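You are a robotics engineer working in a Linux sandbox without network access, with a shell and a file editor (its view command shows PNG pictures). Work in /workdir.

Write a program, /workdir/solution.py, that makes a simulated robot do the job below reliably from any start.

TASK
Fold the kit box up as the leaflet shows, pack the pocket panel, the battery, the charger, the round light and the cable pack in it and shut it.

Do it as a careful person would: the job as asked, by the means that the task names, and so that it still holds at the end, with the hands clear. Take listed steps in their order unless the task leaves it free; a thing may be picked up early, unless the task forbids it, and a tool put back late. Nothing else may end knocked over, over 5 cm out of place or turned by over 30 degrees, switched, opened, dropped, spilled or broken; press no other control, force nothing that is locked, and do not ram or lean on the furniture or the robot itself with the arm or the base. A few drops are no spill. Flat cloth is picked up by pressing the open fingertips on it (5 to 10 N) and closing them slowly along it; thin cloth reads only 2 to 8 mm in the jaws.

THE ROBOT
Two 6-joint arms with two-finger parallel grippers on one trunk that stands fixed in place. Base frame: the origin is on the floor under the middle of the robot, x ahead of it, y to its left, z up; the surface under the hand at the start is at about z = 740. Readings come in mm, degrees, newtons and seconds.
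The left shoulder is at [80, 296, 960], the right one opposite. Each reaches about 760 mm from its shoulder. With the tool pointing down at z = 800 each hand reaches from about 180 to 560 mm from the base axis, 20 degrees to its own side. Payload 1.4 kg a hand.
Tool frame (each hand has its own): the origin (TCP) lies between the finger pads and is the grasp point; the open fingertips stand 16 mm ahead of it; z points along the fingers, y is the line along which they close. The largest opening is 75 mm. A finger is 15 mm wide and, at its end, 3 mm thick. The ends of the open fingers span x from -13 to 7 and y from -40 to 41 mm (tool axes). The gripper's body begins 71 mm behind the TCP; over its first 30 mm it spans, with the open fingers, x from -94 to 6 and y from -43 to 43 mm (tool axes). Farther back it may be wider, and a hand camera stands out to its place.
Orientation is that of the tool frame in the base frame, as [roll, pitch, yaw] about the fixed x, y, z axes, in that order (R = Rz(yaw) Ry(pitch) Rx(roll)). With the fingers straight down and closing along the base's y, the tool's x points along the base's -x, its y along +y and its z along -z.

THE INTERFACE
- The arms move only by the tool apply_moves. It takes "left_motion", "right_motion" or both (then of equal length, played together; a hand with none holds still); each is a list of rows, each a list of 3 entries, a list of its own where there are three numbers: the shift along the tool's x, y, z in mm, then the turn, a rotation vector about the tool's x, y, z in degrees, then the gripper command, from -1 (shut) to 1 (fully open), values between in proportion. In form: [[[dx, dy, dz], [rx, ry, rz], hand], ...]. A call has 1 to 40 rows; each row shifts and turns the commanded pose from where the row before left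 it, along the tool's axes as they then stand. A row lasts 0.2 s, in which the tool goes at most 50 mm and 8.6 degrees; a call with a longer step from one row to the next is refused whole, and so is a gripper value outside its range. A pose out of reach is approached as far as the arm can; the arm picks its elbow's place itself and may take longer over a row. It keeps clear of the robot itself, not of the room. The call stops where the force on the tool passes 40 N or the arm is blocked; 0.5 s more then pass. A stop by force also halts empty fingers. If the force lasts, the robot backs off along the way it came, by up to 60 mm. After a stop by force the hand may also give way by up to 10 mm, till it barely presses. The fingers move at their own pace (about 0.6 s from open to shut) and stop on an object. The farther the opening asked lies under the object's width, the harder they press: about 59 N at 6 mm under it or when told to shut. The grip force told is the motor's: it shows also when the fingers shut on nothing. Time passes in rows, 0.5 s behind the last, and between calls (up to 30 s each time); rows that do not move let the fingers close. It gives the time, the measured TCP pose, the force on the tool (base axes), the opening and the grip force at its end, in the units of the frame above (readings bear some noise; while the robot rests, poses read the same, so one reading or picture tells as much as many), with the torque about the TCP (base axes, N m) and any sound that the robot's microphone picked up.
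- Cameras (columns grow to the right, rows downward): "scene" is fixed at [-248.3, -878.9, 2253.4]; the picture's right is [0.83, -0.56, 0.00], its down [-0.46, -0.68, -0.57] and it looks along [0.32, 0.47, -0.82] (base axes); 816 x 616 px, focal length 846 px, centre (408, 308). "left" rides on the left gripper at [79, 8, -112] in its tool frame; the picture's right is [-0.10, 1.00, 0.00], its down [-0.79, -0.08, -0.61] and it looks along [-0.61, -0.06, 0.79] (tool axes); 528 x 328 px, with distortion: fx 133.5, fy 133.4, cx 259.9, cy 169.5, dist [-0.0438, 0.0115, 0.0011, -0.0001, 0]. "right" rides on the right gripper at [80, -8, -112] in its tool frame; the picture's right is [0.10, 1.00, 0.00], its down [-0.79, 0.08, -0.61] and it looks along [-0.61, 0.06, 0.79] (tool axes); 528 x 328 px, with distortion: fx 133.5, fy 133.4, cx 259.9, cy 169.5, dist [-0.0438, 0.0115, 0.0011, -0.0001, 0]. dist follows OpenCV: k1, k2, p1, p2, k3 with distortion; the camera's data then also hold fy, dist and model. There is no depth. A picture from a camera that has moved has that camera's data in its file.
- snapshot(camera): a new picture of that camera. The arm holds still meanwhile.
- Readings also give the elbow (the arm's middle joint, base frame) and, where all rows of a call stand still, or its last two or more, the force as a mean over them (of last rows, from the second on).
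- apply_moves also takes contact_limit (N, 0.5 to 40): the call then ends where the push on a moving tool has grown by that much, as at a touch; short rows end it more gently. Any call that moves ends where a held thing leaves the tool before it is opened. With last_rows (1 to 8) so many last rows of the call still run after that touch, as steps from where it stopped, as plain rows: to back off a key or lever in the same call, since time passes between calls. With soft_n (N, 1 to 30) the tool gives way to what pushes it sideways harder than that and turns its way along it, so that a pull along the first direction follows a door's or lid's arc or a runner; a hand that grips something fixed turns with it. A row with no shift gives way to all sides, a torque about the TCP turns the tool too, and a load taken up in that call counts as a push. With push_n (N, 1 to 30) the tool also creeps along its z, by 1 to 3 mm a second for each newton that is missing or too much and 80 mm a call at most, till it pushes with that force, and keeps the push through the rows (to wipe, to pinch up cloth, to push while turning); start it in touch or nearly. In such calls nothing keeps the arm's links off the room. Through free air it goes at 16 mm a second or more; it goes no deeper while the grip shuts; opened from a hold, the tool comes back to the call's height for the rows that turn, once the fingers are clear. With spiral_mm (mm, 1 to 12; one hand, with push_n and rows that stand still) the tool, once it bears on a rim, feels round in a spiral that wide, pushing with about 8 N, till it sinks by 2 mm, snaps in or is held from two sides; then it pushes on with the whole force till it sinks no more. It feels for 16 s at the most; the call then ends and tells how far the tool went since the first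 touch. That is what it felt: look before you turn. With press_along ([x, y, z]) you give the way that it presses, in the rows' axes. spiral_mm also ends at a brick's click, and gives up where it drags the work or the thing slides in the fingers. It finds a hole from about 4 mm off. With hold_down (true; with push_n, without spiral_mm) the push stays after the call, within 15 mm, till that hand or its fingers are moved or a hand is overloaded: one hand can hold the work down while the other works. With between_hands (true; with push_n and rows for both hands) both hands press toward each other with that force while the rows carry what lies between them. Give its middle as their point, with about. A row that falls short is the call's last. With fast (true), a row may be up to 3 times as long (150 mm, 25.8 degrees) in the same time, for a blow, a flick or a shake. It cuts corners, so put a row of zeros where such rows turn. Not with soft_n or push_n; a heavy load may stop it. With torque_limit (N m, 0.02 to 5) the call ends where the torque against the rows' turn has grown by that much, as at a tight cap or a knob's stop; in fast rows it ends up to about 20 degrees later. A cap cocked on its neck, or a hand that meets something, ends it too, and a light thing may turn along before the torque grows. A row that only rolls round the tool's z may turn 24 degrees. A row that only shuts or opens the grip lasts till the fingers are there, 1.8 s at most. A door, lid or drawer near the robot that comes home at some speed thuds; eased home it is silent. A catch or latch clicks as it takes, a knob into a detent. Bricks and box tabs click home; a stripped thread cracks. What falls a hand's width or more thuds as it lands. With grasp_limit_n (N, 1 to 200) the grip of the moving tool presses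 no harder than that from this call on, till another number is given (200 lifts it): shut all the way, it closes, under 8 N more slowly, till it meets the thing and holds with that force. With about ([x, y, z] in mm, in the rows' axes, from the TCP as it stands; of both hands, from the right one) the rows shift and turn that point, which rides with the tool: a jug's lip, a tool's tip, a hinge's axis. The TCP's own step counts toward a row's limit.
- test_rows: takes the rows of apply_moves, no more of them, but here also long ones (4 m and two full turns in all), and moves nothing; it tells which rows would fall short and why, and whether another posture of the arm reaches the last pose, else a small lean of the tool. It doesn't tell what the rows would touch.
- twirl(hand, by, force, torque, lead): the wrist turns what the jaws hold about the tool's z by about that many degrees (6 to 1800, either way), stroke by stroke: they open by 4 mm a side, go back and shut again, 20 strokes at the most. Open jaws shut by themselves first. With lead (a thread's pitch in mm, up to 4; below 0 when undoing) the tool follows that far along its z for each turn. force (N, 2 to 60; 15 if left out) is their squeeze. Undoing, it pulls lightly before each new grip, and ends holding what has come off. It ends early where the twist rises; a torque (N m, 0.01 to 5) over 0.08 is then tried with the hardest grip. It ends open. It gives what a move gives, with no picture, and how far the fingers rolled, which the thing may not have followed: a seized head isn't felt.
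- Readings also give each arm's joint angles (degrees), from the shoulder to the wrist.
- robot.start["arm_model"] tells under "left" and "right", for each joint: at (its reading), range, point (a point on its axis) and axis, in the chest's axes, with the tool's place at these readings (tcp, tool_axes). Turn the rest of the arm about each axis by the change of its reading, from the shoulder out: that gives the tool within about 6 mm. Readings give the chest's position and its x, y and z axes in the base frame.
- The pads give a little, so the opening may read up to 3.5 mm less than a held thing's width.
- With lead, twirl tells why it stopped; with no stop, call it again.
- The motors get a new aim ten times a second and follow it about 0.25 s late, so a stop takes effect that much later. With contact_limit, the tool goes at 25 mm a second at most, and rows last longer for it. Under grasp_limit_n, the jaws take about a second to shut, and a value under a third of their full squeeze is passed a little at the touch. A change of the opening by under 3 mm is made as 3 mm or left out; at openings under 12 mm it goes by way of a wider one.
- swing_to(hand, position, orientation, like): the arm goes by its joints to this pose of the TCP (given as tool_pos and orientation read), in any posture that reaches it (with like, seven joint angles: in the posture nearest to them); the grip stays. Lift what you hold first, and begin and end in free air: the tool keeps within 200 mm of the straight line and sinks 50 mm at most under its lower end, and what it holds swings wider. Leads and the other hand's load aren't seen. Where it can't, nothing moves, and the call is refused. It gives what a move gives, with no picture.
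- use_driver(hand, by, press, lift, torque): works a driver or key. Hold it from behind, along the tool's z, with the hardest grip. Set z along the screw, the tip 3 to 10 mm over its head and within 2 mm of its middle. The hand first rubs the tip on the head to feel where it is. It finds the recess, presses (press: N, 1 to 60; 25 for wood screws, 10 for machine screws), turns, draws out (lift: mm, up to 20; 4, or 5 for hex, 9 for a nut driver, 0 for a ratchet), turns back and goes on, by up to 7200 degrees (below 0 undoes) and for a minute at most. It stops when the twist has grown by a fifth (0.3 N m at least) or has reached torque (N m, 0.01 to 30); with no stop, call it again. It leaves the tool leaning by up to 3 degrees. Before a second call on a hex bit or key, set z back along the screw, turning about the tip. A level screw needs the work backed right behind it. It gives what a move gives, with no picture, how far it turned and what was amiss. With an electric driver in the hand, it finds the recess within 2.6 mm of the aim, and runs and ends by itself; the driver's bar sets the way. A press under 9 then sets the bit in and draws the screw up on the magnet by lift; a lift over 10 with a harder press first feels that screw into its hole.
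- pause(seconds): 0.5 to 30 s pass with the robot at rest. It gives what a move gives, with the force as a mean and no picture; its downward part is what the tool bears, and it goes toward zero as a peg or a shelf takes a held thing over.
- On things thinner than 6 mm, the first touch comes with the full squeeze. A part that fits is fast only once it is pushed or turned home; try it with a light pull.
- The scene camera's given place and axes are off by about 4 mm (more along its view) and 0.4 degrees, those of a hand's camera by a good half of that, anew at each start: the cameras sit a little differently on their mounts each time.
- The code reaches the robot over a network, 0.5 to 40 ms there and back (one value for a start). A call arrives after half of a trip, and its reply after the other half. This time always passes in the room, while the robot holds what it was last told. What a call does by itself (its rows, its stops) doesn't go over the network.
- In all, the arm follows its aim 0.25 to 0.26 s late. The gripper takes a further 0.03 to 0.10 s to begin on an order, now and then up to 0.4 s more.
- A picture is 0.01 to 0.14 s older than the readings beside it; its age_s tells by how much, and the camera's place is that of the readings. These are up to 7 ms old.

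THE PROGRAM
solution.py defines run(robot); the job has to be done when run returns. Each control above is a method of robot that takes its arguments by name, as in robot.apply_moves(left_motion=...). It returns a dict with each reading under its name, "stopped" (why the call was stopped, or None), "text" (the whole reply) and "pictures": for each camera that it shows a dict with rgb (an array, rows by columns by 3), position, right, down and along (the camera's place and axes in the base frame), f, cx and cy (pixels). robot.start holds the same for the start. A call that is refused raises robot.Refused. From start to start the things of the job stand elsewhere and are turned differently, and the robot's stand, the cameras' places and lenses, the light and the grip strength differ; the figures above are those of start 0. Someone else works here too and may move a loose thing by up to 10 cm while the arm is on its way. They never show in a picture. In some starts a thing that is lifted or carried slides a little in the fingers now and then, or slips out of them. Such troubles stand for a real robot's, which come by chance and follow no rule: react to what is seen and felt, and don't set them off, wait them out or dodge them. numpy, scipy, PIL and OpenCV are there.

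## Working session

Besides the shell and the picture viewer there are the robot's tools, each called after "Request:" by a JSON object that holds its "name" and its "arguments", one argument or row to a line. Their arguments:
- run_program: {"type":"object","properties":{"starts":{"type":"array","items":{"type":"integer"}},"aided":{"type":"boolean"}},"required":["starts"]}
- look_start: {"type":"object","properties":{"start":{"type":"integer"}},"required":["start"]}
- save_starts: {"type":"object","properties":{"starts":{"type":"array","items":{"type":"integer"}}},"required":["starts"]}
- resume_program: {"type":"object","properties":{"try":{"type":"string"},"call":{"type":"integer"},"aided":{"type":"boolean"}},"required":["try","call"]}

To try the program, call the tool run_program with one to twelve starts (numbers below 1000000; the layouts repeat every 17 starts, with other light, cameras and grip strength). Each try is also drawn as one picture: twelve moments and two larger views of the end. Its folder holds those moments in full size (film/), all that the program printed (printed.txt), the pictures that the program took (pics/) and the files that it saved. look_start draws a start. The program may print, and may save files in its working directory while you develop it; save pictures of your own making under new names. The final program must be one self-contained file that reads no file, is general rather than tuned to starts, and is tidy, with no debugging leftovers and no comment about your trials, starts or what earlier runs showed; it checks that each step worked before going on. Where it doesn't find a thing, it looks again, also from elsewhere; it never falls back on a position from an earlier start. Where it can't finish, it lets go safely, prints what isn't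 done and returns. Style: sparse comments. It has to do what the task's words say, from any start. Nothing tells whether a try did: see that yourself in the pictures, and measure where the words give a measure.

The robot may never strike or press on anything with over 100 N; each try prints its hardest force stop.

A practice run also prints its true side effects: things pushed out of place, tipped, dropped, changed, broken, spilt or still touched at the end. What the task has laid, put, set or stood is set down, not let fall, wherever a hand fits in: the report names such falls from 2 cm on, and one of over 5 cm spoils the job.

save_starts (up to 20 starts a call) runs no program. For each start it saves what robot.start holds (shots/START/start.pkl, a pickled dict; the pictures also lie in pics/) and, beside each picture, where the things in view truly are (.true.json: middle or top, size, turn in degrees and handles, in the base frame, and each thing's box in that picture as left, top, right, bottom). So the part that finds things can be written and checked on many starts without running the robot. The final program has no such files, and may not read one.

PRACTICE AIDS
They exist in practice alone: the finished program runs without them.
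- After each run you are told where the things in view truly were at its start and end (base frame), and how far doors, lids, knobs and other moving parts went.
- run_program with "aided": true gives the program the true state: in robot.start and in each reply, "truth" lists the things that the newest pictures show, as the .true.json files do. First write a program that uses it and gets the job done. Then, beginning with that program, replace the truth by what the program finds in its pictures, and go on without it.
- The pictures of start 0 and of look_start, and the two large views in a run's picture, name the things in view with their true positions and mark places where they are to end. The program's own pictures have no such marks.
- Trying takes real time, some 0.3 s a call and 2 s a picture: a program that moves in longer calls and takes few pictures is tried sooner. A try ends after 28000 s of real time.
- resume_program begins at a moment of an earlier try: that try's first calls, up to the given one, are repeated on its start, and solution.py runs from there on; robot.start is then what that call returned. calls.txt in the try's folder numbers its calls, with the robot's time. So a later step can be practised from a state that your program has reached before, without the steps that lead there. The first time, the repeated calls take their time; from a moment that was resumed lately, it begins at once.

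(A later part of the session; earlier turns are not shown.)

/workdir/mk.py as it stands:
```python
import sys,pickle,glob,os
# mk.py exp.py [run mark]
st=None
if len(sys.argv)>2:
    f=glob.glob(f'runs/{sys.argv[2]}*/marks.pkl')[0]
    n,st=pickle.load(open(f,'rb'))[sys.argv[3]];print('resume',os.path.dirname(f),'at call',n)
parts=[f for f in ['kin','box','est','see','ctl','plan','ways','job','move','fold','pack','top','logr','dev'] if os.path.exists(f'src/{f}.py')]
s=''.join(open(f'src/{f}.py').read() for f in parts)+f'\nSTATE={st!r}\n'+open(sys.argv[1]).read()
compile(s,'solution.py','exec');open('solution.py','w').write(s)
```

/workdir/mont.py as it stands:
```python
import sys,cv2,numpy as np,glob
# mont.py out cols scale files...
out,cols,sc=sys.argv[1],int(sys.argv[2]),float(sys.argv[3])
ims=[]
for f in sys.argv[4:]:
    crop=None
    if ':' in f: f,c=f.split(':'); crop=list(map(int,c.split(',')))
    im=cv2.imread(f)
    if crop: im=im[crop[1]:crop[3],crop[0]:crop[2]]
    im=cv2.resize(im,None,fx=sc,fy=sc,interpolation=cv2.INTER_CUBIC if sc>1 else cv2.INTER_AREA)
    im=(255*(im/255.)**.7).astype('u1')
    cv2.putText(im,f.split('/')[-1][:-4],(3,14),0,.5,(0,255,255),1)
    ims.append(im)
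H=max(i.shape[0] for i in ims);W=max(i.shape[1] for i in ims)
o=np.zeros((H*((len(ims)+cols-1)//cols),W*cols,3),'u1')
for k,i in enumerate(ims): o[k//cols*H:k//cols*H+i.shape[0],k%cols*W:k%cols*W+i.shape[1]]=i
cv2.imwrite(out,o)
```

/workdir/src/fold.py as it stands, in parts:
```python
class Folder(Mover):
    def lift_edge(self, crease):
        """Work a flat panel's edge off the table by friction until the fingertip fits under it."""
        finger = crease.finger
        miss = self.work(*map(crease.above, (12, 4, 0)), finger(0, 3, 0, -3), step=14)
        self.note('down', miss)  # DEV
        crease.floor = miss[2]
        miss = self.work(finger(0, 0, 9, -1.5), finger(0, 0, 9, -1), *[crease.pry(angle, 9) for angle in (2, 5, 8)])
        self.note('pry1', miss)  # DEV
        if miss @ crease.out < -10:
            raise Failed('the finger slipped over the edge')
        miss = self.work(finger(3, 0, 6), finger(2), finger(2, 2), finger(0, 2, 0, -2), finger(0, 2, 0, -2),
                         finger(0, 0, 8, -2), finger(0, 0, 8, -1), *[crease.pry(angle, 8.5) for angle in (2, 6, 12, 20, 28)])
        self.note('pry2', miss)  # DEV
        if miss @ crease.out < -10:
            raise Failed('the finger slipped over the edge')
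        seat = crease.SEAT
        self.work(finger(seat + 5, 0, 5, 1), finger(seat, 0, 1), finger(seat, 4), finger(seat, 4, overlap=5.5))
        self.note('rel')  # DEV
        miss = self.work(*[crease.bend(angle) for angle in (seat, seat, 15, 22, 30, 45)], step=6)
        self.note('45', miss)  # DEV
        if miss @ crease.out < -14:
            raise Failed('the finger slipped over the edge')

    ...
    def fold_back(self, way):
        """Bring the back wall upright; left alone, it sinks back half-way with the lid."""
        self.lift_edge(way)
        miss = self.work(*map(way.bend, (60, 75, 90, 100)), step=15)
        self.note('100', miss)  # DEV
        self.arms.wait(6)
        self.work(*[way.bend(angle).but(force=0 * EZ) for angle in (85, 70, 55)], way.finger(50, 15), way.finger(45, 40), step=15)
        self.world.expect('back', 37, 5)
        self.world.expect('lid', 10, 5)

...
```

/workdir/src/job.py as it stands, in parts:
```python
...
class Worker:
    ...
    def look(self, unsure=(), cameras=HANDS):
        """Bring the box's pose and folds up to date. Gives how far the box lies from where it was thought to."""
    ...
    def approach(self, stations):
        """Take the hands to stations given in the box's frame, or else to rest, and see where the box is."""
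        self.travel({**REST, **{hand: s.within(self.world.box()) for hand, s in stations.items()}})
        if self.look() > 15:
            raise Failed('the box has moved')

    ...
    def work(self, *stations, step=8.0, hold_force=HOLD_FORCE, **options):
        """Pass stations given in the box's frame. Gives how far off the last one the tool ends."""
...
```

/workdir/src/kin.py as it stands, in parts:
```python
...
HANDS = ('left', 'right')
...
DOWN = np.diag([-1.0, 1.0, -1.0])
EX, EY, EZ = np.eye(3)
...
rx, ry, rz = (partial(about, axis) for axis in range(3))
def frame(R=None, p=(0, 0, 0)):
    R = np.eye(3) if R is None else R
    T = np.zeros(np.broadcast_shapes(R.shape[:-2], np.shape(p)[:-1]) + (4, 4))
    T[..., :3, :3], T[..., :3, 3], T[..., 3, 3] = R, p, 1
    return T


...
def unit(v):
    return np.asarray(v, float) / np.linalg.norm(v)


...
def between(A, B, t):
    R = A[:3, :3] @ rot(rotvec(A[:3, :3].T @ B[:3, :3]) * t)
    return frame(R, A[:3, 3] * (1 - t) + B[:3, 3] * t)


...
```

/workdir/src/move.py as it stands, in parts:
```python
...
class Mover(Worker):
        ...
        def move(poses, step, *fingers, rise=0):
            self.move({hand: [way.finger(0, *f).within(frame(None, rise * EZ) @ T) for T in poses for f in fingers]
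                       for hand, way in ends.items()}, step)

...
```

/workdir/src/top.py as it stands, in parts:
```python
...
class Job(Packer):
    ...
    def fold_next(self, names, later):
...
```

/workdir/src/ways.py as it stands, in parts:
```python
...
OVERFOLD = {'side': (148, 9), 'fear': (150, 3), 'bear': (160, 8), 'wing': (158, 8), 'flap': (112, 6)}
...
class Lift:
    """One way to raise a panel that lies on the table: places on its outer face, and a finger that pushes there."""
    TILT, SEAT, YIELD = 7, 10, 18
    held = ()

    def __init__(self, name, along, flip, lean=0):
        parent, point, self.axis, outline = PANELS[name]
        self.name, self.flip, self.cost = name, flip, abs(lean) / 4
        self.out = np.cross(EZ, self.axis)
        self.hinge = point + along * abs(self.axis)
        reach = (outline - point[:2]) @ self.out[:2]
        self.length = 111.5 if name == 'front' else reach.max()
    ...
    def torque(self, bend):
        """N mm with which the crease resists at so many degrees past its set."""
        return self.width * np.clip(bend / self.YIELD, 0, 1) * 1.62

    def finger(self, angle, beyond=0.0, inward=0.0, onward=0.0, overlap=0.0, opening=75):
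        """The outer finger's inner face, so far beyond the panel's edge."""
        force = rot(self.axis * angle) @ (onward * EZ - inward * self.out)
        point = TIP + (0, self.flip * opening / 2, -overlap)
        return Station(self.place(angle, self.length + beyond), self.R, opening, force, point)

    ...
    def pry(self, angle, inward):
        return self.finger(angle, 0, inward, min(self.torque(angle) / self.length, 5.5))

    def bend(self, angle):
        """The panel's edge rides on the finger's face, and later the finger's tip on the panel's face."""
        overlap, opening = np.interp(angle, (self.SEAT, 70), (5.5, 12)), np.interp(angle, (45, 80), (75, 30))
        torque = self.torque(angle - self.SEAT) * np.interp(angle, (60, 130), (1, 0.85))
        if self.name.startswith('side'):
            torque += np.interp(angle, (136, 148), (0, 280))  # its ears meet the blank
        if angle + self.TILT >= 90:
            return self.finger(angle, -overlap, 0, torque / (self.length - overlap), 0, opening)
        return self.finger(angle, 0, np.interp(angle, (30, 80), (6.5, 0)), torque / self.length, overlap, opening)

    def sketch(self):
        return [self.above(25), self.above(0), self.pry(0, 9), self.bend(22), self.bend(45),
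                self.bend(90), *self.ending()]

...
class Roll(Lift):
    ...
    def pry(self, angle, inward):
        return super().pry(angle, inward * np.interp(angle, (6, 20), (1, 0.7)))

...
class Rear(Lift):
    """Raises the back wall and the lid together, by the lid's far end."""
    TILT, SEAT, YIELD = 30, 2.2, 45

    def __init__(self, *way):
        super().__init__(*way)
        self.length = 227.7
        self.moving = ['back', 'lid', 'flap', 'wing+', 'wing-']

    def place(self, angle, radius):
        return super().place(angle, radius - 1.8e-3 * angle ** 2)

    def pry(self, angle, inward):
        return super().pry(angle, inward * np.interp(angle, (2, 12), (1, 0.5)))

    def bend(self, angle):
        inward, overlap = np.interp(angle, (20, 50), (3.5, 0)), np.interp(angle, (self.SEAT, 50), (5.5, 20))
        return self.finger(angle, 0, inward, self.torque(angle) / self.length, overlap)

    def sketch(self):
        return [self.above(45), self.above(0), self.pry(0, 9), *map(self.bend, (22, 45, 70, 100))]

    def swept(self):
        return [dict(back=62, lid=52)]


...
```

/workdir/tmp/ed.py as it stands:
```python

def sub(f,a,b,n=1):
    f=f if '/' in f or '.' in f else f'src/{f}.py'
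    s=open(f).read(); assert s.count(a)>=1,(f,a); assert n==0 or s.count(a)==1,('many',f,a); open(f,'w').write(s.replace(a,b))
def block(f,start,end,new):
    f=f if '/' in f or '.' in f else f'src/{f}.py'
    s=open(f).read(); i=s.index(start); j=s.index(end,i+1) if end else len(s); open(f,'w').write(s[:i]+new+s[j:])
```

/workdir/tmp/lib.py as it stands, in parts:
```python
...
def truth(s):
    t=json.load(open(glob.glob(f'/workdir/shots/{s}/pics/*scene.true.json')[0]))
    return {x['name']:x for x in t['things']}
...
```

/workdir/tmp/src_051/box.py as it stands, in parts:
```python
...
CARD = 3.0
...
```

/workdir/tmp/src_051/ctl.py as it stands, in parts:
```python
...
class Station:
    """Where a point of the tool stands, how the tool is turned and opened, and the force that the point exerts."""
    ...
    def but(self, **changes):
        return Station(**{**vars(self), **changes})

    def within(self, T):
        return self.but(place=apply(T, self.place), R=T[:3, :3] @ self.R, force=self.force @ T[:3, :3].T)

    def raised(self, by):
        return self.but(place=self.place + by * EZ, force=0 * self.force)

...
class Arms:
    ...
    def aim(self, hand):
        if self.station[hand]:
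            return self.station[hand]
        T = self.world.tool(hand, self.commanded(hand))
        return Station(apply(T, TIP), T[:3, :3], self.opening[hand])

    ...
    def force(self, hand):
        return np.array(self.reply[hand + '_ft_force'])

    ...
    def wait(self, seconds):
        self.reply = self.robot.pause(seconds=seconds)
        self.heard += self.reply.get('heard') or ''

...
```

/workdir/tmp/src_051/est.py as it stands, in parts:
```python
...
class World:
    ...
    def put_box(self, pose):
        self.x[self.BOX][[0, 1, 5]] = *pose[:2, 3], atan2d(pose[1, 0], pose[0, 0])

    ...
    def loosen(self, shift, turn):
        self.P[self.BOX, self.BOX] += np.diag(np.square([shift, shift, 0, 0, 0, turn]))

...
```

View /workdir/runs/053_start40/film.png

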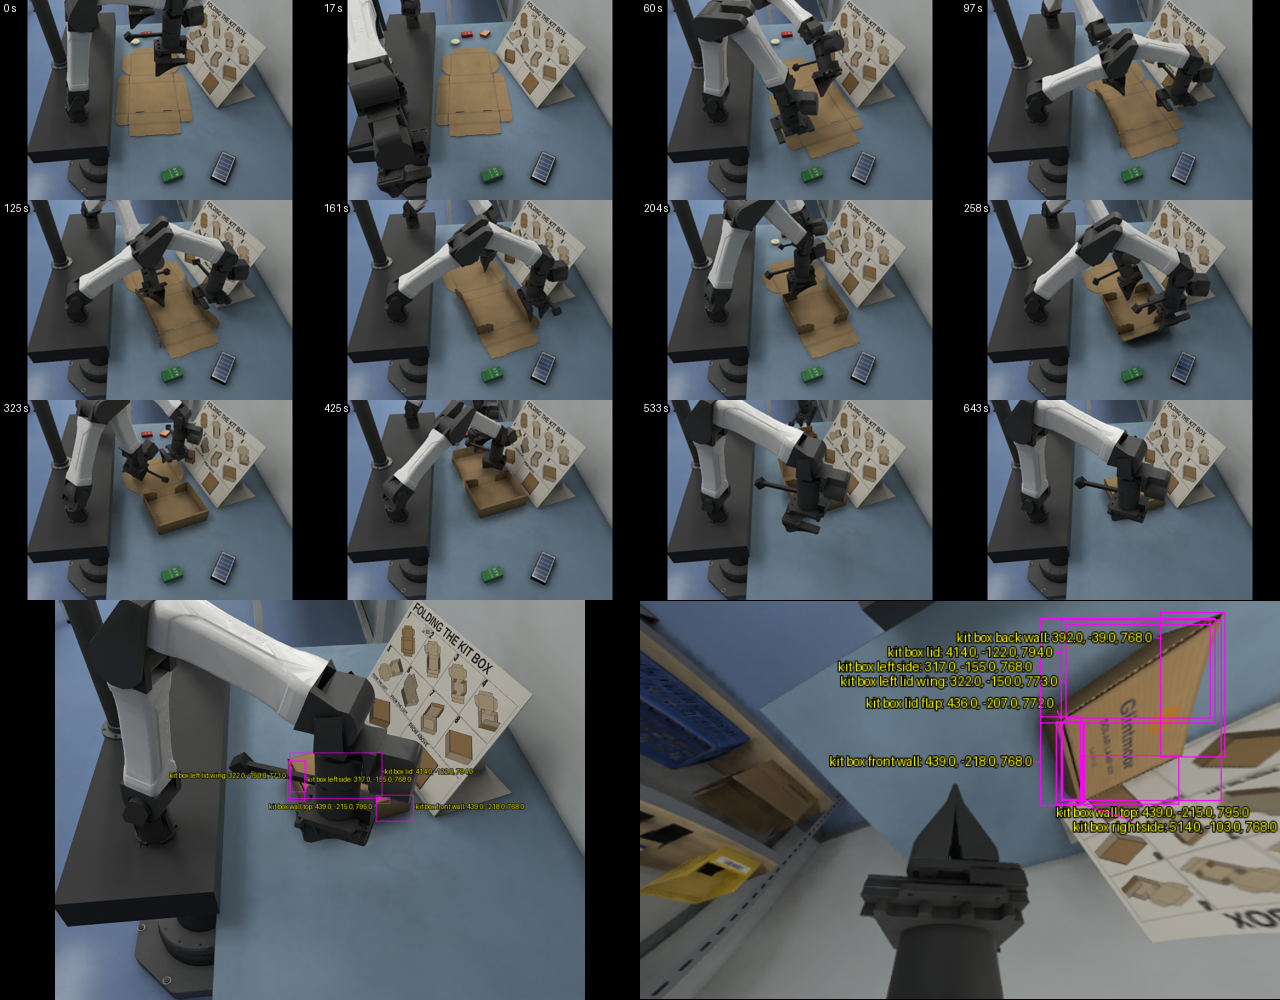

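```bash
cd /workdir && cat > sh3.sh <<'E'
# sh3.sh run from to [width]
sed -n "/$2/,/$3/p" runs/$1/out.txt | grep -v -E "s held |MARK" | sed -E 's/\| est \[[^]]*\]/|/; s/(front|top|inner|side.|.ear.)=(8|9)[0-9]~[0-9]+ ?//g; s/ +/ /g; s/\[ /[/g; s/\.([] ])/\1/g; s/ \]/]/g' | cut -c1-${4:-150}
E
sh sh3.sh 053_start40 "PLAN back" "real"
```

```text
PLAN back left [30 -91.5] flip 1 lean 0 cost 3.4 [0 1.5 42 30 -30]
433s look [258, 127] #207 b419,-129,-164 | flap=65~0 wing+=93~0 wing-=94~0
436s hold [-0.1 -1 -0.1] #208 b419,-129,-164 F [-0.5 -0.5 -0.6] w75
438s down [-0.5 -1.6 1.3] #209 b419,-129,-164 F [0.9 -3.2 8.2] w75
440s pry1 [-1.5 -0.4 -0.1] #210 b420,-129,-164 BW=4 l=5 F [-2.9 -6.3 -0.8] w75
446s pry2 [-0.7 1.8 1.8] #211 b420,-129,-164 BW=15 l=17 F [0.8 -3.9 -1.2] w75
450s rel #212 b419,-129,-164 BW=0 l=2 F [1.6 -1.1 0.9] w75
456s 45 [-1.9 -0.7 1.4] #213 b419,-129,-164 BW=29 l=20 F [1.3 -1.7 -1] w75
460s 100 [-0.9 1 1.6] #214 b419,-129,-164 BW=82 l=30 F [2.4 -4.5 -0.3] w75
473s look [240, 67] #219 b419,-129,-164 BW=36 l=28 | back=37~3 lid=10~4 flap=65~0 wing+=93~0 wing-=94~0
GRIP pocket panel right 2.4 52 0
pocke 0.52 478s sight [537 -484 740 146] true [537.0, -484.0, 748.0] -35.0 #221 b419,-129,-164 l=12 F [5 -4.6 0.9] w75
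481s around [-0.2 -0.4 0.3] #222 b419,-129,-164 F [-0.8 0 0.4] w75
484s lifted [-1.1 -0 -2.4] #223 b419,-129,-164 F [-4.3 3 -1.7] w52
492s look [43, 87] #226 b419,-129,-164 | back=36~1 lid=11~1 flap=65~0 wing+=93~0 wing-=94~0
pocke 0.37 492s sight [454 -164 811.3 106] true [455.0, -160.0, 820.0] 105.0 #227 b419,-129,-164 F [3.4 0.1 -0.4] w52
slid 1.2
496s laid [-0.3 -0.8 -0.7] [1.5 0.5 -1] #229 b419,-129,-164 F [2.5 0.3 0.1] w52
pocke 0.51 500s sight [457 -159 743 106] true [458.0, -160.0, 751.0] 105.0 #231 b420,-130,-165 F [-0.5 0.2 -0.2] w75
GRIP battery right 1.1 38 0
batte 0.86 504s sight [359 -493 740 104] true [361.0, -492.0, 749.0] -75.0 #233 b420,-130,-165 F [1.3 -0.4 0.8] w75
506s around [1.4 -0.7 1.2] #234 b420,-130,-165 F [-0.9 0.2 0.6] w75
510s lifted [1.4 -0.8 -0.9] #235 b420,-130,-165 F [-2.7 2.6 -2.2] w37
516s look [43, 81] #238 b420,-130,-165 | back=36~1 lid=12~1 flap=65~0 wing+=93~0 wing-=94~0
batte 0.86 516s sight [363 -174 813 13] true [366.0, -176.0, 821.0] -164.0 TILT1 #239 b420,-130,-165 F [-1.3 -0.7 -0.8] w37
slid -3.2
520s laid [-0.5 -1 0.6] [-0 -0.9 0.9] #241 b420,-130,-165 F [2.8 -0.1 9.3] w37
batte 0.89 524s sight [368 -181 743 17] true [368.0, -179.0, 752.0] -164.0 #243 b420,-131,-165 F [-0.5 -0.5 -1.4] w74
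GRIP charger left 4.5 40 -24
charg 0.75 527s sight [432 365 740 146] true [435.0, 366.0, 749.0] 145.0 #245 b420,-131,-165 F [0 -1.5 0.7] w75
530s around [-0.2 0 -0.7] #246 b420,-131,-165 F [2.3 -1.9 1.1] w75
533s lifted [0.9 1 -1.4] #247 b420,-131,-165 F [-0.1 0.9 -1.9] w39
541s look [163, 108] #250 b420,-131,-165 | back=35~0 lid=12~1 flap=65~0 wing+=93~0 wing-=94~0
charg 0.81 541s sight [464 -78 813.8 16] true [465.0, -80.0, 822.0] 15.0 #251 b420,-131,-165 F [-3.9 6 0.5] w39
slid -1.4
545s laid [0 -0.8 1.8] [-1 1.9 0.7] #253 b420,-131,-165 F [2.6 -3.5 2.9] w39
charg 0.88 549s sight [468 -87 743 12] true [467.0, -79.0, 752.0] 15.0 #255 b420,-131,-165 F [-0.4 0.1 -0.1] w75
GRIP round light left 2.8 48 0
round 0.43 554s sight [262 300 740 160] true [265.0, 299.0, 749.0] -45.0 #257 b420,-131,-165 F [-0.1 0.1 1.3] w75
556s around [0.2 0.9 0.5] #258 b420,-131,-165 F [0.8 -0.4 0.8] w75
560s lifted [-0.5 0.8 -0] #259 b420,-131,-165 F [-0.7 0.2 -2] w46
567s look [143, 108] #262 b420,-131,-165 | back=35~0 lid=12~1 flap=65~0 wing+=93~0 wing-=94~0
567s sight None true [353.0, -105.0, 820.0] -143.0 #263 b420,-131,-165 F [0.6 1.1 -0.5] w46
571s laid [0.3 1.6 -0.3] [5 1.8 8.1] #265 b420,-130,-165 F [-0.8 -3.2 10.6] w46
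round 0.4 574s sight [358 -104 743 163] true [360.0, -103.0, 752.0] -143.0 #267 b416,-129,-165 F [0.2 -3.4 0.4] w75
GRIP cable pack left 5.0 60 12
cable 0.92 580s sight [331 369 740 97] true [332.0, 369.0, 749.0] -83.0 #269 b416,-129,-165 F [0.4 -0.2 0.9] w75
582s around [0.4 0.2 1.7] #270 b416,-129,-165 F [0.6 -0.5 0.9] w75
586s lifted [0.6 1.2 -0.4] #271 b416,-129,-165 F [-0.4 -0.3 -1.2] w59
594s look [173, 107] #274 b416,-129,-165 | back=35~0 lid=12~1 flap=65~0 wing+=93~0 wing-=94~0
cable 0.87 594s sight [412 -95 811.6 14] true [413.0, -95.0, 820.0] -165.0 #275 b416,-129,-165 F [1.4 1 0.6] w59
slid 0.4
598s laid [-1.1 -0.3 1.8] [-0.7 1.2 1.7] #277 b416,-129,-165 lbe=92 F [0.9 -1.1 7.2] w59
cable 0.89 602s sight [411 -94 743 14] true [412.0, -94.0, 752.0] -165.0 #279 b416,-129,-165 BW=34 lbe=84 F [0.1 -0.4 -1] w75
PLAN lid left 0 flip 1 lean 0 cost 0.6 [0 0.6 30 0 89]
route left False 4 -1 [478 67 875]
route cost 18.5
610s look [12, 198] #282 b416,-129,-165 | back=35~0 lid=12~1 flap=65~0 wing+=93~0 wing-=94~0
612s hold [-0 0.5 -0.3] #283 b416,-129,-165 F [-0.3 -0.5 0.2] w0
618s 50 [-2.1 2.4 2.5] #284 b416,-129,-165 BW=90 lbe=91 l=46 F [0.4 -1.1 5.3] w0
624s look [153, 185] #289 b416,-129,-165 l=62 | back=89~0 lid=64~0 flap=65~0 wing+=93~0 wing-=94~0
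631s tucked [-1 -0.3 -1.5] [2.4 -0.8 0.1] #291 b416,-129,-165 BW=87 l=81 lf=93 rbe=90 F [-3.5 2.6 4.9] w0
636s pressed [0.7 -2.3 0.8] #293 b416,-129,-165 lbe=90 l=93 lf=87 F [0.4 -0.4 -2.1] w0
638s look [229, 99] #297 b416,-129,-165 | back=86~0 lid=89~0 flap=88~3 wing+=93~0 wing-=94~0
real 702 cpu 110
```

```bash
cd /workdir && sh sh3.sh 053_start37 "PLAN flap" "route" | head -24; echo; sh sh3.sh 053_start34 "PLAN side-" "MARK side-" 110 | grep -v look; sh sh3.sh 053_start34 "PLACE 1" "REGAIN front" 130
```

```text
PLAN flap right [-25 -317.7] flip -1 lean 0 cost 0.3 [0 0.1 15 -30 -200]
369s look [241, 204] #177 b395,68,-8 | wing+=94~0 wing-=95~1
371s hold [-1.5 2.1 -1.5] #178 b395,68,-8 F [0 -0.2 0.2] w75
373s down [1.7 -2.2 0.2] #179 b395,68,-8 F [-1.4 -1.4 2.9] w75
375s pry1 [2.7 -1.2 -0.3] #180 b395,68,-8 lf=7 F [1.7 -9.8 -3.7] w75
378s pry2 [1.6 -1 -0.2] #181 b395,68,-8 lf=29 F [3.1 -10.6 0.2] w75
380s rel #182 b395,68,-8 lf=10 F [-0.5 0 0.4] w75
382s 45 [1.3 -5.4 0.6] #183 b395,68,-8 lf=37 F [1.4 -8.1 -1.2] w75
384s over [2.5 11.4 0.8] #184 b395,68,-8 lf=127 F [-0.3 -3.6 0.9] w30
395s look [247, 240] #192 b395,68,-8 lf=66 | flap=65~1 wing+=94~0 wing-=95~1
PLAN back right [-30 -91.5] flip -1 lean 0 cost 2.8 [0 1.8 42 -30 -30]
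401s look [198, 364] #195 b395,68,-8 | flap=64~0 wing+=94~0 wing-=95~1
404s hold [0.4 3.1 -1.1] #196 b395,68,-8 F [-0 0.1 0.1] w75
406s down [0.7 -4.7 1.7] #197 b395,68,-8 F [2 -2 7.9] w75
408s pry1 [0.8 -1 -1.1] #198 b395,69,-8 BW=4 l=5 F [-1.3 -4 0.5] w75
414s pry2 [-0.2 3 -0.1] #199 b395,69,-8 BW=17 l=14 F [-1.3 -1.7 -1.2] w75
417s rel #200 b395,69,-8 BW=2 l=-1 F [-0 0.3 -0.8] w75
424s 45 [-0.5 -8.8 -2.3] #201 b395,70,-8 l=49 F [0.5 -3.6 3.1] w75
428s 100 [-0.4 2.4 0.2] #202 b395,70,-8 BW=0 F [-1.6 -1.6 -1] w75
REGAIN back 15
441s look [83, 291] #207 b395,70,-8 | back=5~2 lid=19~3 flap=64~0 wing+=94~0 wing-=95~1
PLAN back right [-30 -91.5] flip -1 lean 0 cost 2.8 [0 1.7 42 -30 -30]
route right False 31 -11 [321 -245 817]

PLAN side- left [-101.5 -35] flip 1 lean 0 cost 7.4 [5.3 1.1 42 30 -60]
98s hold [-1.2 0.1 1.9] #55 b376,123,-15 F [0.5 -0.5 -0.3] w75
99s down [-0.3 1.6 0] #56 b376,123,-15 F [-1.3 -0.1 1.5] w75
101s pry1 [56.6 -12.6 10.4] #57 b376,123,-16 F [1.3 -0.3 -0.1] w75
Trying again, as the finger slipped over the edge.
PLAN side- left [-101.5 -35] flip 1 lean 0 cost 7.6 [5.5 1.1 42 30 -60]
119s hold [1 -0.7 1.6] #67 b374,127,-15 F [0.6 -0.9 -0.1] w75
121s down [-0.2 2.3 -0.4] #68 b374,127,-15 F [-1.3 0.5 0.8] w75
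122s pry1 [-1.4 1.3 -1.4] #69 b374,127,-16 rs=7 F [-10.6 0.8 -3.1] w75
126s pry2 [62.7 -9.8 12.9] #70 b370,126,-16 rs=0 F [-0.6 -1 -1.7] w75
Trying again, as the finger slipped over the edge.
PLAN side- left [-101.5 70] flip 1 lean 12 cost 10.3 [9.2 1.1 42 60 60]
143s hold [-2.6 0.6 1] #80 b367,130,-15 F [0.8 0.2 0.6] w75
145s down [1.1 0.8 0.3] #81 b367,130,-15 F [-1.4 2.6 9.6] w75
147s pry1 [-1.9 1.3 0.7] #82 b367,130,-15 rs=9 F [-10.3 0.7 -3.1] w75
150s pry2 [-0.5 1.5 1.6] #83 b367,130,-15 rs=31 F [-9.9 -1.7 -0.6] w75
152s rel #84 b367,130,-15 rs=12 F [-0.8 0.4 0.4] w75
154s 45 [-3.7 -0.2 1.4] #85 b367,130,-15 rs=42 F [-5.7 3.3 -0.1] w75
157s over [4.2 -0.9 5.4] #86 b367,130,-15 rfe=-20 rs=145 F [-7.5 -0.2 14.9] w30
PLACE 1 [404 126 -24]
258s look [228, 219] #132 b368,129,-16 | bear-=-17~0
262s ends [('[0 91.5] flip 1 lean 0', 0.7), ('[30 -317.7] flip -1 lean 0', -0.1)] #134 b368,129,-16 F [0.4 0.4 1.2] w75
265s slid [-12.8 -9.4 1.1] [9.6 4.1 -0.5] #136 b380,138,-18 F [-4.4 -0.7 1] w75
REGAIN pose [377 141 0 -0 0 -18]
267s look [185, 193, 274] #140 b381,139,-18 | bear-=-17~0
PLAN bear- left flip -1 lean -12 skew 15 last 160 cost 6.0 [5.8 0.1 15 60 -240]
273s look [151, 200] #143 b381,139,-18 | bear-=-17~0
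276s hold [-1.6 -3.2 -2.6] #144 b381,139,-18 F [1.1 0.4 -0.8] w40
277s astride [0.4 1.7 3.2] #145 b381,139,-18 F [-0.3 0 2] w40
283s ear [0.1 0.5 1.9] 1.9 #146 b380,139,-18 rbe=159 rs=90 F [0.4 -0.6 2.3] w2
297s look [295, 194] #151 b380,139,-18 rbe=95 rs=88 | 
PLAN front left [-15 91.5] flip 1 lean 0 cost 0.7 [0 0.6 30 0 -60]
302s look [168, 174] #154 b380,139,-18 | 
305s hold [-1 1.9 0.4] #155 b380,139,-18 F [0.2 -0.8 -0.1] w75
307s down [1.2 -0.7 0.1] #156 b380,139,-18 F [-1.8 -0.5 0.8] w75
308s pry1 [-0.3 -0.1 -0.5] #157 b380,139,-18 FW=4 iw=3 wt=4 F [-0.7 9.6 -0.7] w75
312s pry2 [0.9 -0.4 -0.4] #158 b380,139,-18 FW=16 iw=12 wt=13 F [-1 7.2 1.3] w75
315s rel #159 b380,139,-18 FW=3 iw=1 wt=1 F [-0.2 -1.1 0.4] w75
319s 45 [-0.9 0.6 -0.6] #160 b380,139,-18 FW=24 iw=14 wt=26 F [0.8 5.2 0.2] w75
322s up [-0.7 -3.7 -0.4] #161 b380,139,-18 FW=90 iw=9 rfe=90 F [1.7 2.6 1.8] w30
326s behind #162 b380,139,-18 FW=43 iw=2 rfe=85 wt=13 F [-0.7 0.2 -0] w60
331s roll90 [-0.3 -3.1 -1.7] #163 b380,139,-18 FW=90 iw=14 lfe=94 rfe=94 wt=73 F [-0.4 -1 4.1] w57
!! 164 stopped in row 9 (left hand): the force on the tool passed its limit at 48 N (the readings are from after the stop); the co
REGAIN pose [358.5 92.1 0 -0 0 -16.7]
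REGAIN front 55
```

```bash
cd /workdir && for s in 34 36 37 40; do echo "$s: $(grep -o -E '^[0-9]+s [a-z0-9]+|[lr]s=[0-9]+' runs/053_start$s/out.txt | tr '\n' ' ' | sed -E 's/([0-9]+s [a-z0-9]+ )+([0-9]+s [a-z0-9]+ )/\2/g; s/[0-9]+s (pry.|rel|45) [lr]s=[0-9]+ //g')"; done; grep -h -E "roll|squeezed|stroked|s pressed" runs/053_start{37,40}/out.txt | cut -c1-130
python3 - <<'E'
exec(open('tmp/ed.py').read())
block('fold','        finger = crease.finger\n',"        miss = self.work(finger(0, 0, 9, -1.5)",'''        finger = crease.finger
        miss = self.work(*map(crease.above, (12, 4, 0)), finger(0, 3, 0, -9), step=14)
        self.note('down', miss)  # DEV
        crease.floor = miss[2]
        if miss[2] < -2:
            crease.floor += self.work(finger(0, 3, 0, -9))[2]
            self.note('down', crease.floor)  # DEV
''')
sub('fold',"for angle in (2, 6, 12, 20, 28)])","for angle in crease.PRY])")
sub('fold',"finger(seat, 4, overlap=5.5))","finger(seat, 4, overlap=crease.OVERLAP))")
sub('ways',"""    TILT, SEAT, YIELD = 7, 10, 18
""","""    TILT, YIELD, PRY = 7, 18, (2, 6, 12, 20, 28)
    SEAT, OVERLAP = 10, 5.5  # the angle that prying leaves, and how far the fingertip then goes under the edge
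""")
sub('ways',"(5.5, 12))","(self.OVERLAP, 12))")
sub('ways',"    TILT, SEAT, YIELD = 30, 2.2, 45\n","    TILT, YIELD, PRY = 30, 30, (2, 6, 12, 20, 30, 42)\n    SEAT, OVERLAP = 5, 15\n")
sub('ways',"radius - 1.8e-3 * angle ** 2","radius - np.interp(angle, (10, 30, 100), (0, 2, 4))")
block('ways',"        inward, overlap = np.interp(angle, (20, 50), (3.5, 0))","    def sketch","""        onward = self.torque(angle) / self.length
        if angle + self.TILT >= 90:
            return self.finger(angle, -self.OVERLAP, 1, onward)
        return self.finger(angle, 0, 2, onward, self.OVERLAP)

""")
sub('ways',"(22, 45, 70, 100))","(22, 45, 70, 106))")
sub('fold',"(60, 75, 90, 100)), step","(60, 75, 90, 106)), step")
sub('fold',"self.work(finger(seat + 5, 0, 5, 1), finger(seat, 0, 1)","self.work(crease.pry(crease.PRY[-2], 7), finger(seat + 5, 0, 4, 1), finger(seat, 0, 1)")
E
cat > exp/g1.py <<'E'
def main(d):
    OVERFOLD['side']=(149,27)
    d.fold_next(['side-'],[])
    for i in range(3): d.arms.wait(10); d.note('wait', d.r.truth['kit box right side']['now'], d.r.truth['kit box left side']['now'])
E
python3 mk.py exp/g1.py 053_start36 side+
```

```text
34: 70s over ls=143 72s held ls=147 84s look ls=87 157s over rs=145 158s held rs=148 160s held rs=150 162s held rs=148 171s look rs=87 187s ear ls=91 196s look ls=87 211s ear rs=90 220s look rs=87 235s ear ls=90 248s look ls=87 283s ear rs=90 297s look rs=88 400s look 
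36: 64s over ls=143 66s held ls=148 73s held ls=146 78s look ls=86 102s over rs=144 103s held rs=147 116s look rs=87 132s ear ls=91 140s look ls=86 156s ear rs=91 164s look rs=87 182s ear rs=91 195s look rs=88 226s look 
37: 73s over ls=145 75s held ls=147 82s held ls=145 87s look ls=86 112s over rs=145 113s held rs=147 126s look rs=87 144s ear ls=91 152s look ls=86 166s ear rs=90 175s look rs=88 192s ear rs=90 205s look rs=88 222s ear ls=90 236s look ls=87 262s up rs=87 274s roll148 rs=90 277s squeezed rs=88 298s look ls=89 501s look 
40: 76s over ls=143 78s held ls=146 90s look ls=86 114s over rs=143 115s held rs=146 117s held rs=148 128s look rs=87 144s ear ls=90 152s look ls=87 166s ear rs=90 175s look rs=88 192s ear ls=90 206s look ls=87 221s ear rs=90 235s look rs=88 273s roll148 ls=90 rs=90 276s squeezed ls=89 297s stroked rs=89 638s look 
272s roll90 [ 0.2  1.4 -1.8] #127 b395,67,-8 FW=90 iw=13 lfe=96 rfe=95 wt=74 F [ 0.2 -0.7  4.9] w56
274s roll148 [-0.7 -2.7  3.1] #128 b395,68,-8 iw=42 lfe=92 rfe=92 rs=90 wt=98 F [0.5 1.1 7.1] w31
277s squeezed #130 b395,68,-8 iw=109 lfe=90 rfe=90 rs=88 wt=72 F [ 2.8 -0.4 23.4] w8
283s stroked #132 b395,68,-8 iw=100 wt=80 F [-0.7 -1.  24.9] w9 [click]
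290s pressed #133 b395,68,-8 iw=96 wt=83 F [-0.2 -0.2 -1. ] w0
271s roll90 [-0.8  2.2 -2.2] #127 b407,-210,-164 FW=91 iw=14 lfe=96 rfe=95 wt=74 F [-1.2  0.1  4. ] w57
273s roll148 [-0.4 -0.2  3.1] #128 b407,-210,-164 iw=45 lfe=93 ls=90 rfe=93 rs=90 wt=98 F [-3.3  2.   7.9] w29
276s squeezed #129 b407,-210,-164 iw=111 lfe=90 ls=89 rfe=90 wt=70 F [-0.9  0.7  4.3] w9
282s stroked #131 b407,-210,-164 iw=109 F [ 0.4  1.2 14.5] w10
289s pressed #132 b407,-210,-164  F [-0.5  0.3 -0.6] w0
297s stroked #135 b407,-210,-164 iw=105 rs=89 wt=76 F [ 3.4  0.3 20.6] w9
304s pressed #136 b407,-210,-164 iw=94 wt=85 F [-0.5 -0.1 -0.7] w0 [click]
636s pressed [ 0.7 -2.3  0.8] #293 b416,-129,-165 lbe=90 l=93 lf=87 F [ 0.4 -0.4 -2.1] w0
resume runs/053_start36 at call 40
```

Request:
{"name": "resume_program", "arguments": {
  "try": "runs/053_start36",
  "call": 40,
  "aided": true
}}

```text
start 36: the program ran to its end; ended at 170 s after 36 calls; force stops 0; side effects: none; picture: runs/054_start36/film.png
truly, at the start (base frame, mm): kit box middle [449.0, 128.0, 741.0], turned -172.0 degrees; pocket panel middle [702.0, -287.0, 748.0], turned 114.0 degrees; kit box inside top [449.0, 126.0, 743.0], turned -172.0 degrees; battery middle [467.0, -313.0, 749.0], turned 8.0 degrees; charger middle [600.0, 473.0, 749.0], turned 151.0 degrees; round light middle [467.0, 512.0, 749.0], turned 149.0 degrees; cable pack middle [373.0, 399.0, 749.0], turned -176.0 degrees; kit box lid flap middle [494.0, -209.0, 741.0], turned to 0.0 degrees (shut 90.0, open 0.0); kit box right lid wing middle [363.0, -121.0, 741.0], turned to 0.0 degrees (shut 90.0, open 0.0); kit box inner wall middle [425.0, 304.0, 741.0], turned to -0.0 degrees (shut 90.0, open 0.0); kit box lid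 middle [480.0, -101.0, 741.0], turned to 0.0 degrees (shut 90.0, open 0.0); kit box wall top middle [429.0, 275.0, 741.0], turned to -0.0 degrees (shut 90.0, open 0.0); kit box right front ear middle [306.0, 227.0, 741.0], turned to -0.0 degrees (shut 90.0, open 0.0); kit box front wall middle [433.0, 245.0, 741.0], turned to -0.0 degrees (shut 90.0, open 0.0); kit box right back ear middle [337.0, -6.0, 741.0], turned to 0.0 degrees (shut 90.0, open 0.0)
truly, at the end (base frame, mm): kit box middle [451.0, 127.0, 741.0], turned -171.0 degrees; pocket panel middle [702.0, -287.0, 748.0], turned 114.0 degrees; kit box inside top [451.0, 126.0, 743.0], turned -171.0 degrees; battery middle [467.0, -313.0, 749.0], turned 8.0 degrees; charger middle [600.0, 473.0, 749.0], turned 151.0 degrees; round light middle [467.0, 512.0, 749.0], turned 149.0 degrees; cable pack middle [373.0, 399.0, 749.0], turned -176.0 degrees; kit box right side middle [351.0, 112.0, 768.0], turned to 92.0 degrees (shut 90.0, open 0.0); kit box left front ear middle [542.0, 259.0, 767.0], turned to -13.5 degrees (shut 90.0, open 0.0); kit box left side middle [553.0, 143.0, 768.0], turned to 86.1 degrees (shut 90.0, open 0.0); kit box front wall middle [433.0, 244.0, 742.0], turned to 0.0 degrees (shut 90.0, open 0.0); kit box right front ear middle [318.0, 220.0, 769.0], turned to -35.5 degrees (shut 90.0, open 0.0); kit box right back ear middle [351.0, -1.0, 769.0], turned to -35.5 degrees (shut 90.0, open 0.0); kit box wall top middle [428.0, 274.0, 742.0], turned to -0.0 degrees (shut 90.0, open 0.0); kit box inner wall middle [424.0, 303.0, 742.0], turned to -0.0 degrees (shut 90.0, open 0.0); kit box back wall middle [469.0, 10.0, 742.0], turned to 0.0 degrees (shut 90.0, open 0.0)
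truly, parts that move: kit box lid flap turns from 90 (shut) to 0 (open) degrees: 0 at the start, 0 to 0 on the way, 0 at the end; kit box right lid wing turns from 90 (shut) to 0 (open) degrees: 0 at the start, 0 to 0 on the way, 0 at the end; kit box inner wall turns from 90 (shut) to 0 (open) degrees: -0 at the start, -0 to -0 on the way, -0 at the end; kit box lid turns from 90 (shut) to 0 (open) degrees: 0 at the start, 0 to 0 on the way, 0 at the end; kit box wall top turns from 90 (shut) to 0 (open) degrees: -0 at the start, -0 to -0 on the way, -0 at the end; kit box right front ear turns from 90 (shut) to 0 (open) degrees: -0 at the start, -68.1 to -0 on the way, -35.5 at the end; kit box front wall turns from 90 (shut) to 0 (open) degrees: -0 at the start, -0 to -0 on the way, 0 at the end; kit box right back ear turns from 90 (shut) to 0 (open) degrees: 0 at the start, -68 to 0 on the way, -35.5 at the end
```

```bash
cd /workdir && cat runs/054*/out.txt | awk '!/held/ || NR%4==0' | cut -c1-110
```

```text
PLAN side- right [-101.5    0. ] flip 1 lean -12 cost 4.9 [ 3.3  0.2 15.  60.  60. ]
87s look [124, 123] #43 b449,128,8 lbe=-14 lfe=-14 ls=86 | est [444.5 129.2   8. ] side+=85~0 fear+=-13~1 bear
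90s hold [0.5 0.8 0.4] #44 b449,128,8  F [-0.2 -0.3 -0.1] w75
92s down [-4.1 -4.7 -5.3] #45 b449,128,8  F [1.9 2.9 3.2] w75
93s down -6.8409291591516705 #46 b449,128,8  F [-1.2  0.6  9.1] w74
95s pry1 [ 0.2 -4.2 -6. ] #47 b449,128,8  F [-10.1  -0.5  -7.9] w75
98s pry2 [ 1.3 -5.1 -1.2] #48 b450,127,8 rs=26 F [-10.2  -4.1  -1.3] w75
100s rel #49 b450,127,8 rs=9 F [-2.  -2.   1.4] w75
103s 45 [-3.7 -3.1  1.1] #50 b451,127,9 rs=36 F [-9.  -2.2 -0. ] w75
105s over [-1.9  0.5  7.1] #51 b451,127,9 rbe=-17 rfe=-17 rs=143 F [-7.9  0.3 16.4] w29
108s held -3.1 [  7.2   0.  -12. ] #53 b451,127,9 rbe=-55 rfe=-55 rs=154 F [-6.8 -0.1 10.7] w29
114s held 1.7 [ 2.8  0.  -4.7] #57 b451,127,9 rbe=-63 rfe=-64 F [-1.6  0.9  5. ] w29
120s held -0.6 [ 1.9  0.  -3.1] #61 b451,127,9  F [-3.5 -2.4  5. ] w29
127s held -0.7 [ 1.8  0.  -3.1] #65 b451,127,9  F [-4.6 -0.6  4.9] w29
133s held -0.7 [ 1.9  0.  -3.2] #69 b451,127,9  F [-3.2 -1.9  4.5] w29
138s look [111, 144] #73 b451,127,9 rbe=-36 rfe=-36 rs=92 | est [445.1 127.9   9. ] side+=85~0 fear+=-13~0 bea
MARK side- 73
149s wait 92.0 86.1 #74 b451,127,9  F [ 0.1 -0.2 -0.4] w61
159s wait 92.0 86.1 #75 b451,127,9  F [ 0.6  0.3 -0.9] w61
170s wait 92.0 86.1 #76 b451,127,9  F [ 0.6 -0.8 -0.7] w61
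real 76 cpu 11
```

```bash
cd /workdir && ls runs/053_start34; python3 - <<'E'
import pickle
L=pickle.load(open('runs/053_start34/log.pkl','rb'))
for n in (163,164,165):
    r=L[n][2];print(n,r['left_tool_pos'],r['left_ft_force'],r['left_grip_width'],{''.join(w[0] for w in t['name'].split()[2:]):t['now'] for t in r['truth'] if 'now' in t})
print(len(L[164][1]['left_motion']))
E
ls runs/053_start34/pics | grep -E "^16[3-5]"
```

```text
calls.txt
film
film.png
log.pkl
marks.pkl
out.txt
pics
printed.txt
solution.py
163 [386.5, 213.9, 817.7] [-0.7, -0.8, 4.1] 57.4 {'iw': 13.5, 'wt': 73.2, 'bw': 0.1, 'fw': 90.0, 'rbe': 94.6, 'lbe': 93.6, 'rfe': 94.4, 'lfe': 94.5, 'rs': 87.1}
164 [385.6, 221.6, 806.9] [-0.5, 1.7, 5.4] 30.7 {'wt': 89.9, 'iw': 14.5, 'fw': 86.4, 'bw': 0.0, 'rfe': 89.3, 'lbe': 93.6, 'rbe': 94.6, 'lfe': 89.3, 'ls': 89.0}
165 [385.7, 221.7, 807.3] [1.1, 0.7, 5.6] 30.7 {'wt': 89.9, 'iw': 14.3, 'fw': 86.4, 'bw': 0.0, 'rfe': 89.3, 'lbe': 93.6, 'rbe': 94.6, 'lfe': 89.3, 'ls': 88.9}
9
165_left.json
165_left.png
```

```bash
cd /workdir && python3 mont.py tmp/m.png 1 2.4 runs/053_start34/pics/165_left.png:60,40,470,300
```

```text
(no output)
```

View /workdir/tmp/m.png

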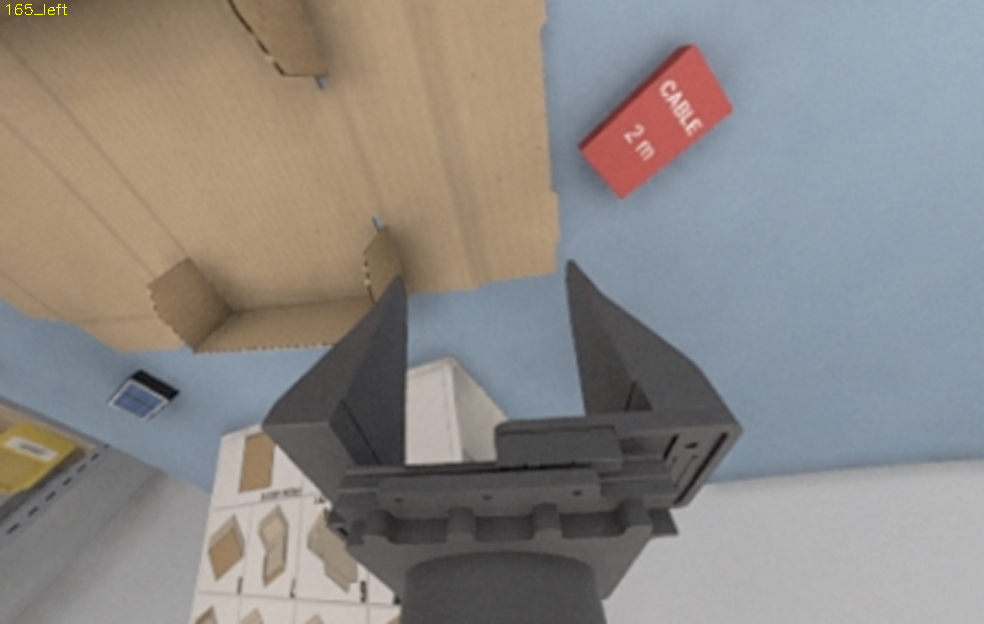

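```bash
cd /workdir && cat > exp/g2.py <<'E'
def main(d):
    spots={'left':Station((0,40,CARD+1),DOWN,0),'right':Station((0,-230,CARD+1),DOWN,0)}
    for N,ff,shift,turn in ((4,0,(-50,0,0),0),(8,0,(0,-50,0),0),(5,0.6,(50,0,0),0),(5,0.6,(-30,30,0),12)):
        d.approach({h:s.raised(60) for h,s in spots.items()})
        box=d.world.box();goal=frame(None,shift)@box@frame(rz(turn))
        d.move({h:[x.within(box) for x in (s.raised(10),s,s.but(force=-9*EZ))] for h,s in spots.items()})
        on={h:s.but(place=s.place+d.arms.miss(h)@box[:3,:3]) for h,s in spots.items()}
        d.note('touch',*[d.arms.miss(h) for h in HANDS],*[d.arms.force(h) for h in HANDS])
        P={h:[s.within(between(box,goal,t)).but(force=N*(ff*unit(s.within(goal).place-s.within(box).place)-EZ)) for t in np.linspace(0,1,5)] for h,s in on.items()}
        d.move(P,8)
        d.note('slid',N,ff,*[d.arms.miss(h) for h in HANDS],*[d.arms.force(h) for h in HANDS])
        d.move({h:[x for s in [d.arms.aim(h).but(place=d.arms.aim(h).place+d.arms.miss(h))] for x in (s.but(force=-N*EZ),s.raised(5),s.raised(60))] for h in HANDS})
        d.world.put_box(goal);d.world.loosen(15,4);d.look()
E
python3 mk.py exp/g2.py 053_start37 cal
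```

```text
resume runs/053_start37 at call 20
```

Request:
{"name": "resume_program", "arguments": {
  "try": "runs/053_start37",
  "call": 20,
  "aided": true
}}

```text
start 37: the program ran to its end; ended at 60 s after 32 calls; force stops 0; side effects: none; picture: runs/055_start37/film.png
truly, at the start (base frame, mm): kit box middle [418.0, 99.0, 741.0], turned 176.0 degrees; pocket panel middle [614.0, -240.0, 748.0], turned 37.0 degrees; kit box inside top [418.0, 97.0, 743.0], turned 176.0 degrees; battery middle [360.0, -354.0, 749.0], turned -117.0 degrees; charger middle [642.0, 182.0, 749.0], turned -112.0 degrees; round light middle [500.0, 467.0, 749.0], turned 55.0 degrees; cable pack middle [312.0, 369.0, 749.0], turned -174.0 degrees; kit box right front ear middle [298.0, 225.0, 741.0], turned to -0.0 degrees (shut 90.0, open 0.0); kit box wall top middle [428.0, 246.0, 741.0], turned to -0.0 degrees (shut 90.0, open 0.0); kit box inner wall middle [430.0, 276.0, 741.0], turned to -0.0 degrees (shut 90.0, open 0.0); kit box front wall middle [426.0, 217.0, 741.0], turned to -0.0 degrees (shut 90.0, open 0.0); kit box right side middle [290.0, 107.0, 741.0], turned to 0.0 degrees (shut 90.0, open 0.0); kit box lid flap middle [395.0, -240.0, 741.0], turned to 0.0 degrees (shut 90.0, open 0.0); kit box left front ear middle [554.0, 207.0, 741.0], turned to -0.0 degrees (shut 90.0, open 0.0); kit box left side middle [546.0, 90.0, 741.0], turned to 0.0 degrees (shut 90.0, open 0.0); kit box right back ear middle [282.0, -10.0, 741.0], turned to 0.0 degrees (shut 90.0, open 0.0)
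truly, at the end (base frame, mm): kit box middle [409.0, 103.0, 742.0], turned -174.0 degrees; pocket panel middle [620.0, -239.0, 748.0], turned 31.0 degrees; kit box inside top [410.0, 101.0, 743.0], turned -174.0 degrees; battery middle [360.0, -354.0, 749.0], turned -117.0 degrees; charger middle [642.0, 182.0, 749.0], turned -112.0 degrees; round light middle [500.0, 467.0, 749.0], turned 55.0 degrees; cable pack middle [312.0, 369.0, 749.0], turned -174.0 degrees; kit box lid middle [434.0, -127.0, 741.0], turned to 0.0 degrees (shut 90.0, open 0.0); kit box front wall middle [397.0, 221.0, 742.0], turned to 0.0 degrees (shut 90.0, open 0.0); kit box wall top middle [394.0, 250.0, 742.0], turned to 0.0 degrees (shut 90.0, open 0.0); kit box left lid wing middle [551.0, -118.0, 742.0], turned to 0.2 degrees (shut 90.0, open 0.0); kit box back wall middle [422.0, -15.0, 742.0], turned to -0.0 degrees (shut 90.0, open 0.0); kit box lid flap middle [445.0, -235.0, 742.0], turned to 0.2 degrees (shut 90.0, open 0.0); kit box inner wall middle [391.0, 279.0, 742.0], turned to -0.0 degrees (shut 90.0, open 0.0); kit box right side middle [282.0, 89.0, 742.0], turned to 0.1 degrees (shut 90.0, open 0.0); kit box right lid wing middle [317.0, -143.0, 742.0], turned to 0.2 degrees (shut 90.0, open 0.0)
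truly, parts that move: kit box right front ear turns from 90 (shut) to 0 (open) degrees: -0 at the start, -0 to -0 on the way, -0 at the end; kit box wall top turns from 90 (shut) to 0 (open) degrees: -0 at the start, -0 to -0 on the way, 0 at the end; kit box inner wall turns from 90 (shut) to 0 (open) degrees: -0 at the start, -0 to -0 on the way, -0 at the end; kit box front wall turns from 90 (shut) to 0 (open) degrees: -0 at the start, -0 to -0 on the way, 0 at the end; kit box right side turns from 90 (shut) to 0 (open) degrees: 0 at the start, 0 to 0.1 on the way, 0.1 at the end; kit box lid flap turns from 90 (shut) to 0 (open) degrees: 0 at the start, 0 to 0.2 on the way, 0.2 at the end; kit box left front ear turns from 90 (shut) to 0 (open) degrees: -0 at the start, -0 to -0 on the way, 0 at the end; kit box left side turns from 90 (shut) to 0 (open) degrees: 0 at the start, 0 to 0.1 on the way, 0.1 at the end
```

```bash
cd /workdir && cat runs/055*/out.txt | sed -E 's/ +/ /g' | cut -c1-140
```

```text
21s look [235, 222] #23 b418,99,-4 | est [413.1 101.6 -3.3] 
24s touch [ 2.2 1.1 -1.2] [ 4.7 1. -2.3] [ 1.5 -0.7 5.1] [-0.9 -0.7 7.5] #24 b418,99,-4 
27s slid 4 0 [13.3 -0. 0.4] [23.4 3.8 0.8] [ 4.8 -1.3 3.8] [4.2 0.9 9.7] #25 b394,102,-4 
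REGAIN pose [390.1 104.6 0. 0. 0. -3.3]
29s look [229, 211] #28 b394,102,-4 | est [388.9 105. -3.1] 
32s look [229, 216] #31 b394,102,-4 | est [389. 104.8 -3.1] 
34s touch [ 1.6 1.8 -1.5] [ 6.7 1.9 -2.6] [ 1.1 -2.2 4.7] [-2.2 -1.4 6.2] #32 b394,102,-4 
37s slid 8 0 [-1.7 18.7 -0.3] [ 6.2 16.2 0.6] [-1.7 3.7 8.6] [1.9 4.2 5.8] #33 b393,77,-3 
REGAIN pose [389. 79.8 0. 0. 0. -2.5]
39s look [234, 222] #36 b393,77,-3 | est [389.4 79.7 -2.4] 
42s look [233, 217] #39 b393,77,-3 | est [389.3 80.1 -2.3] 
45s touch [ 0.8 -0.5 -1.6] [ 5.7 0.9 -2.9] [ 2.4 -1.4 7. ] [-1.5 -0.9 3.5] #40 b393,77,-3 
48s slid 5 0.6 [ 4.2 -0.4 -0.1] [7.9 2. 0.2] [-4.2 2. 4.2] [-3.8 -1.2 4.7] #41 b432,77,-2 
50s look [205, 213] #44 b432,77,-2 | est [427.8 80.5 -1.9] 
53s look [234, 208] #47 b432,77,-2 | est [427.9 80.6 -1.9] 
56s touch [ 1.4 1.5 -1.9] [ 3.9 -0.4 -2.6] [-2. 0.7 5.8] [0.9 0.8 5.6] #48 b432,77,-2 
58s slid 5 0.6 [-0.8 2.3 0.2] [ 3.7 4.9 -0.6] [ 0.5 -1.3 2.8] [-5.1 -3.2 4.8] #49 b410,103,6 
60s look [221, 225] #52 b409,103,6 | est [404.8 106.1 6.6] 
real 49 cpu 11
```

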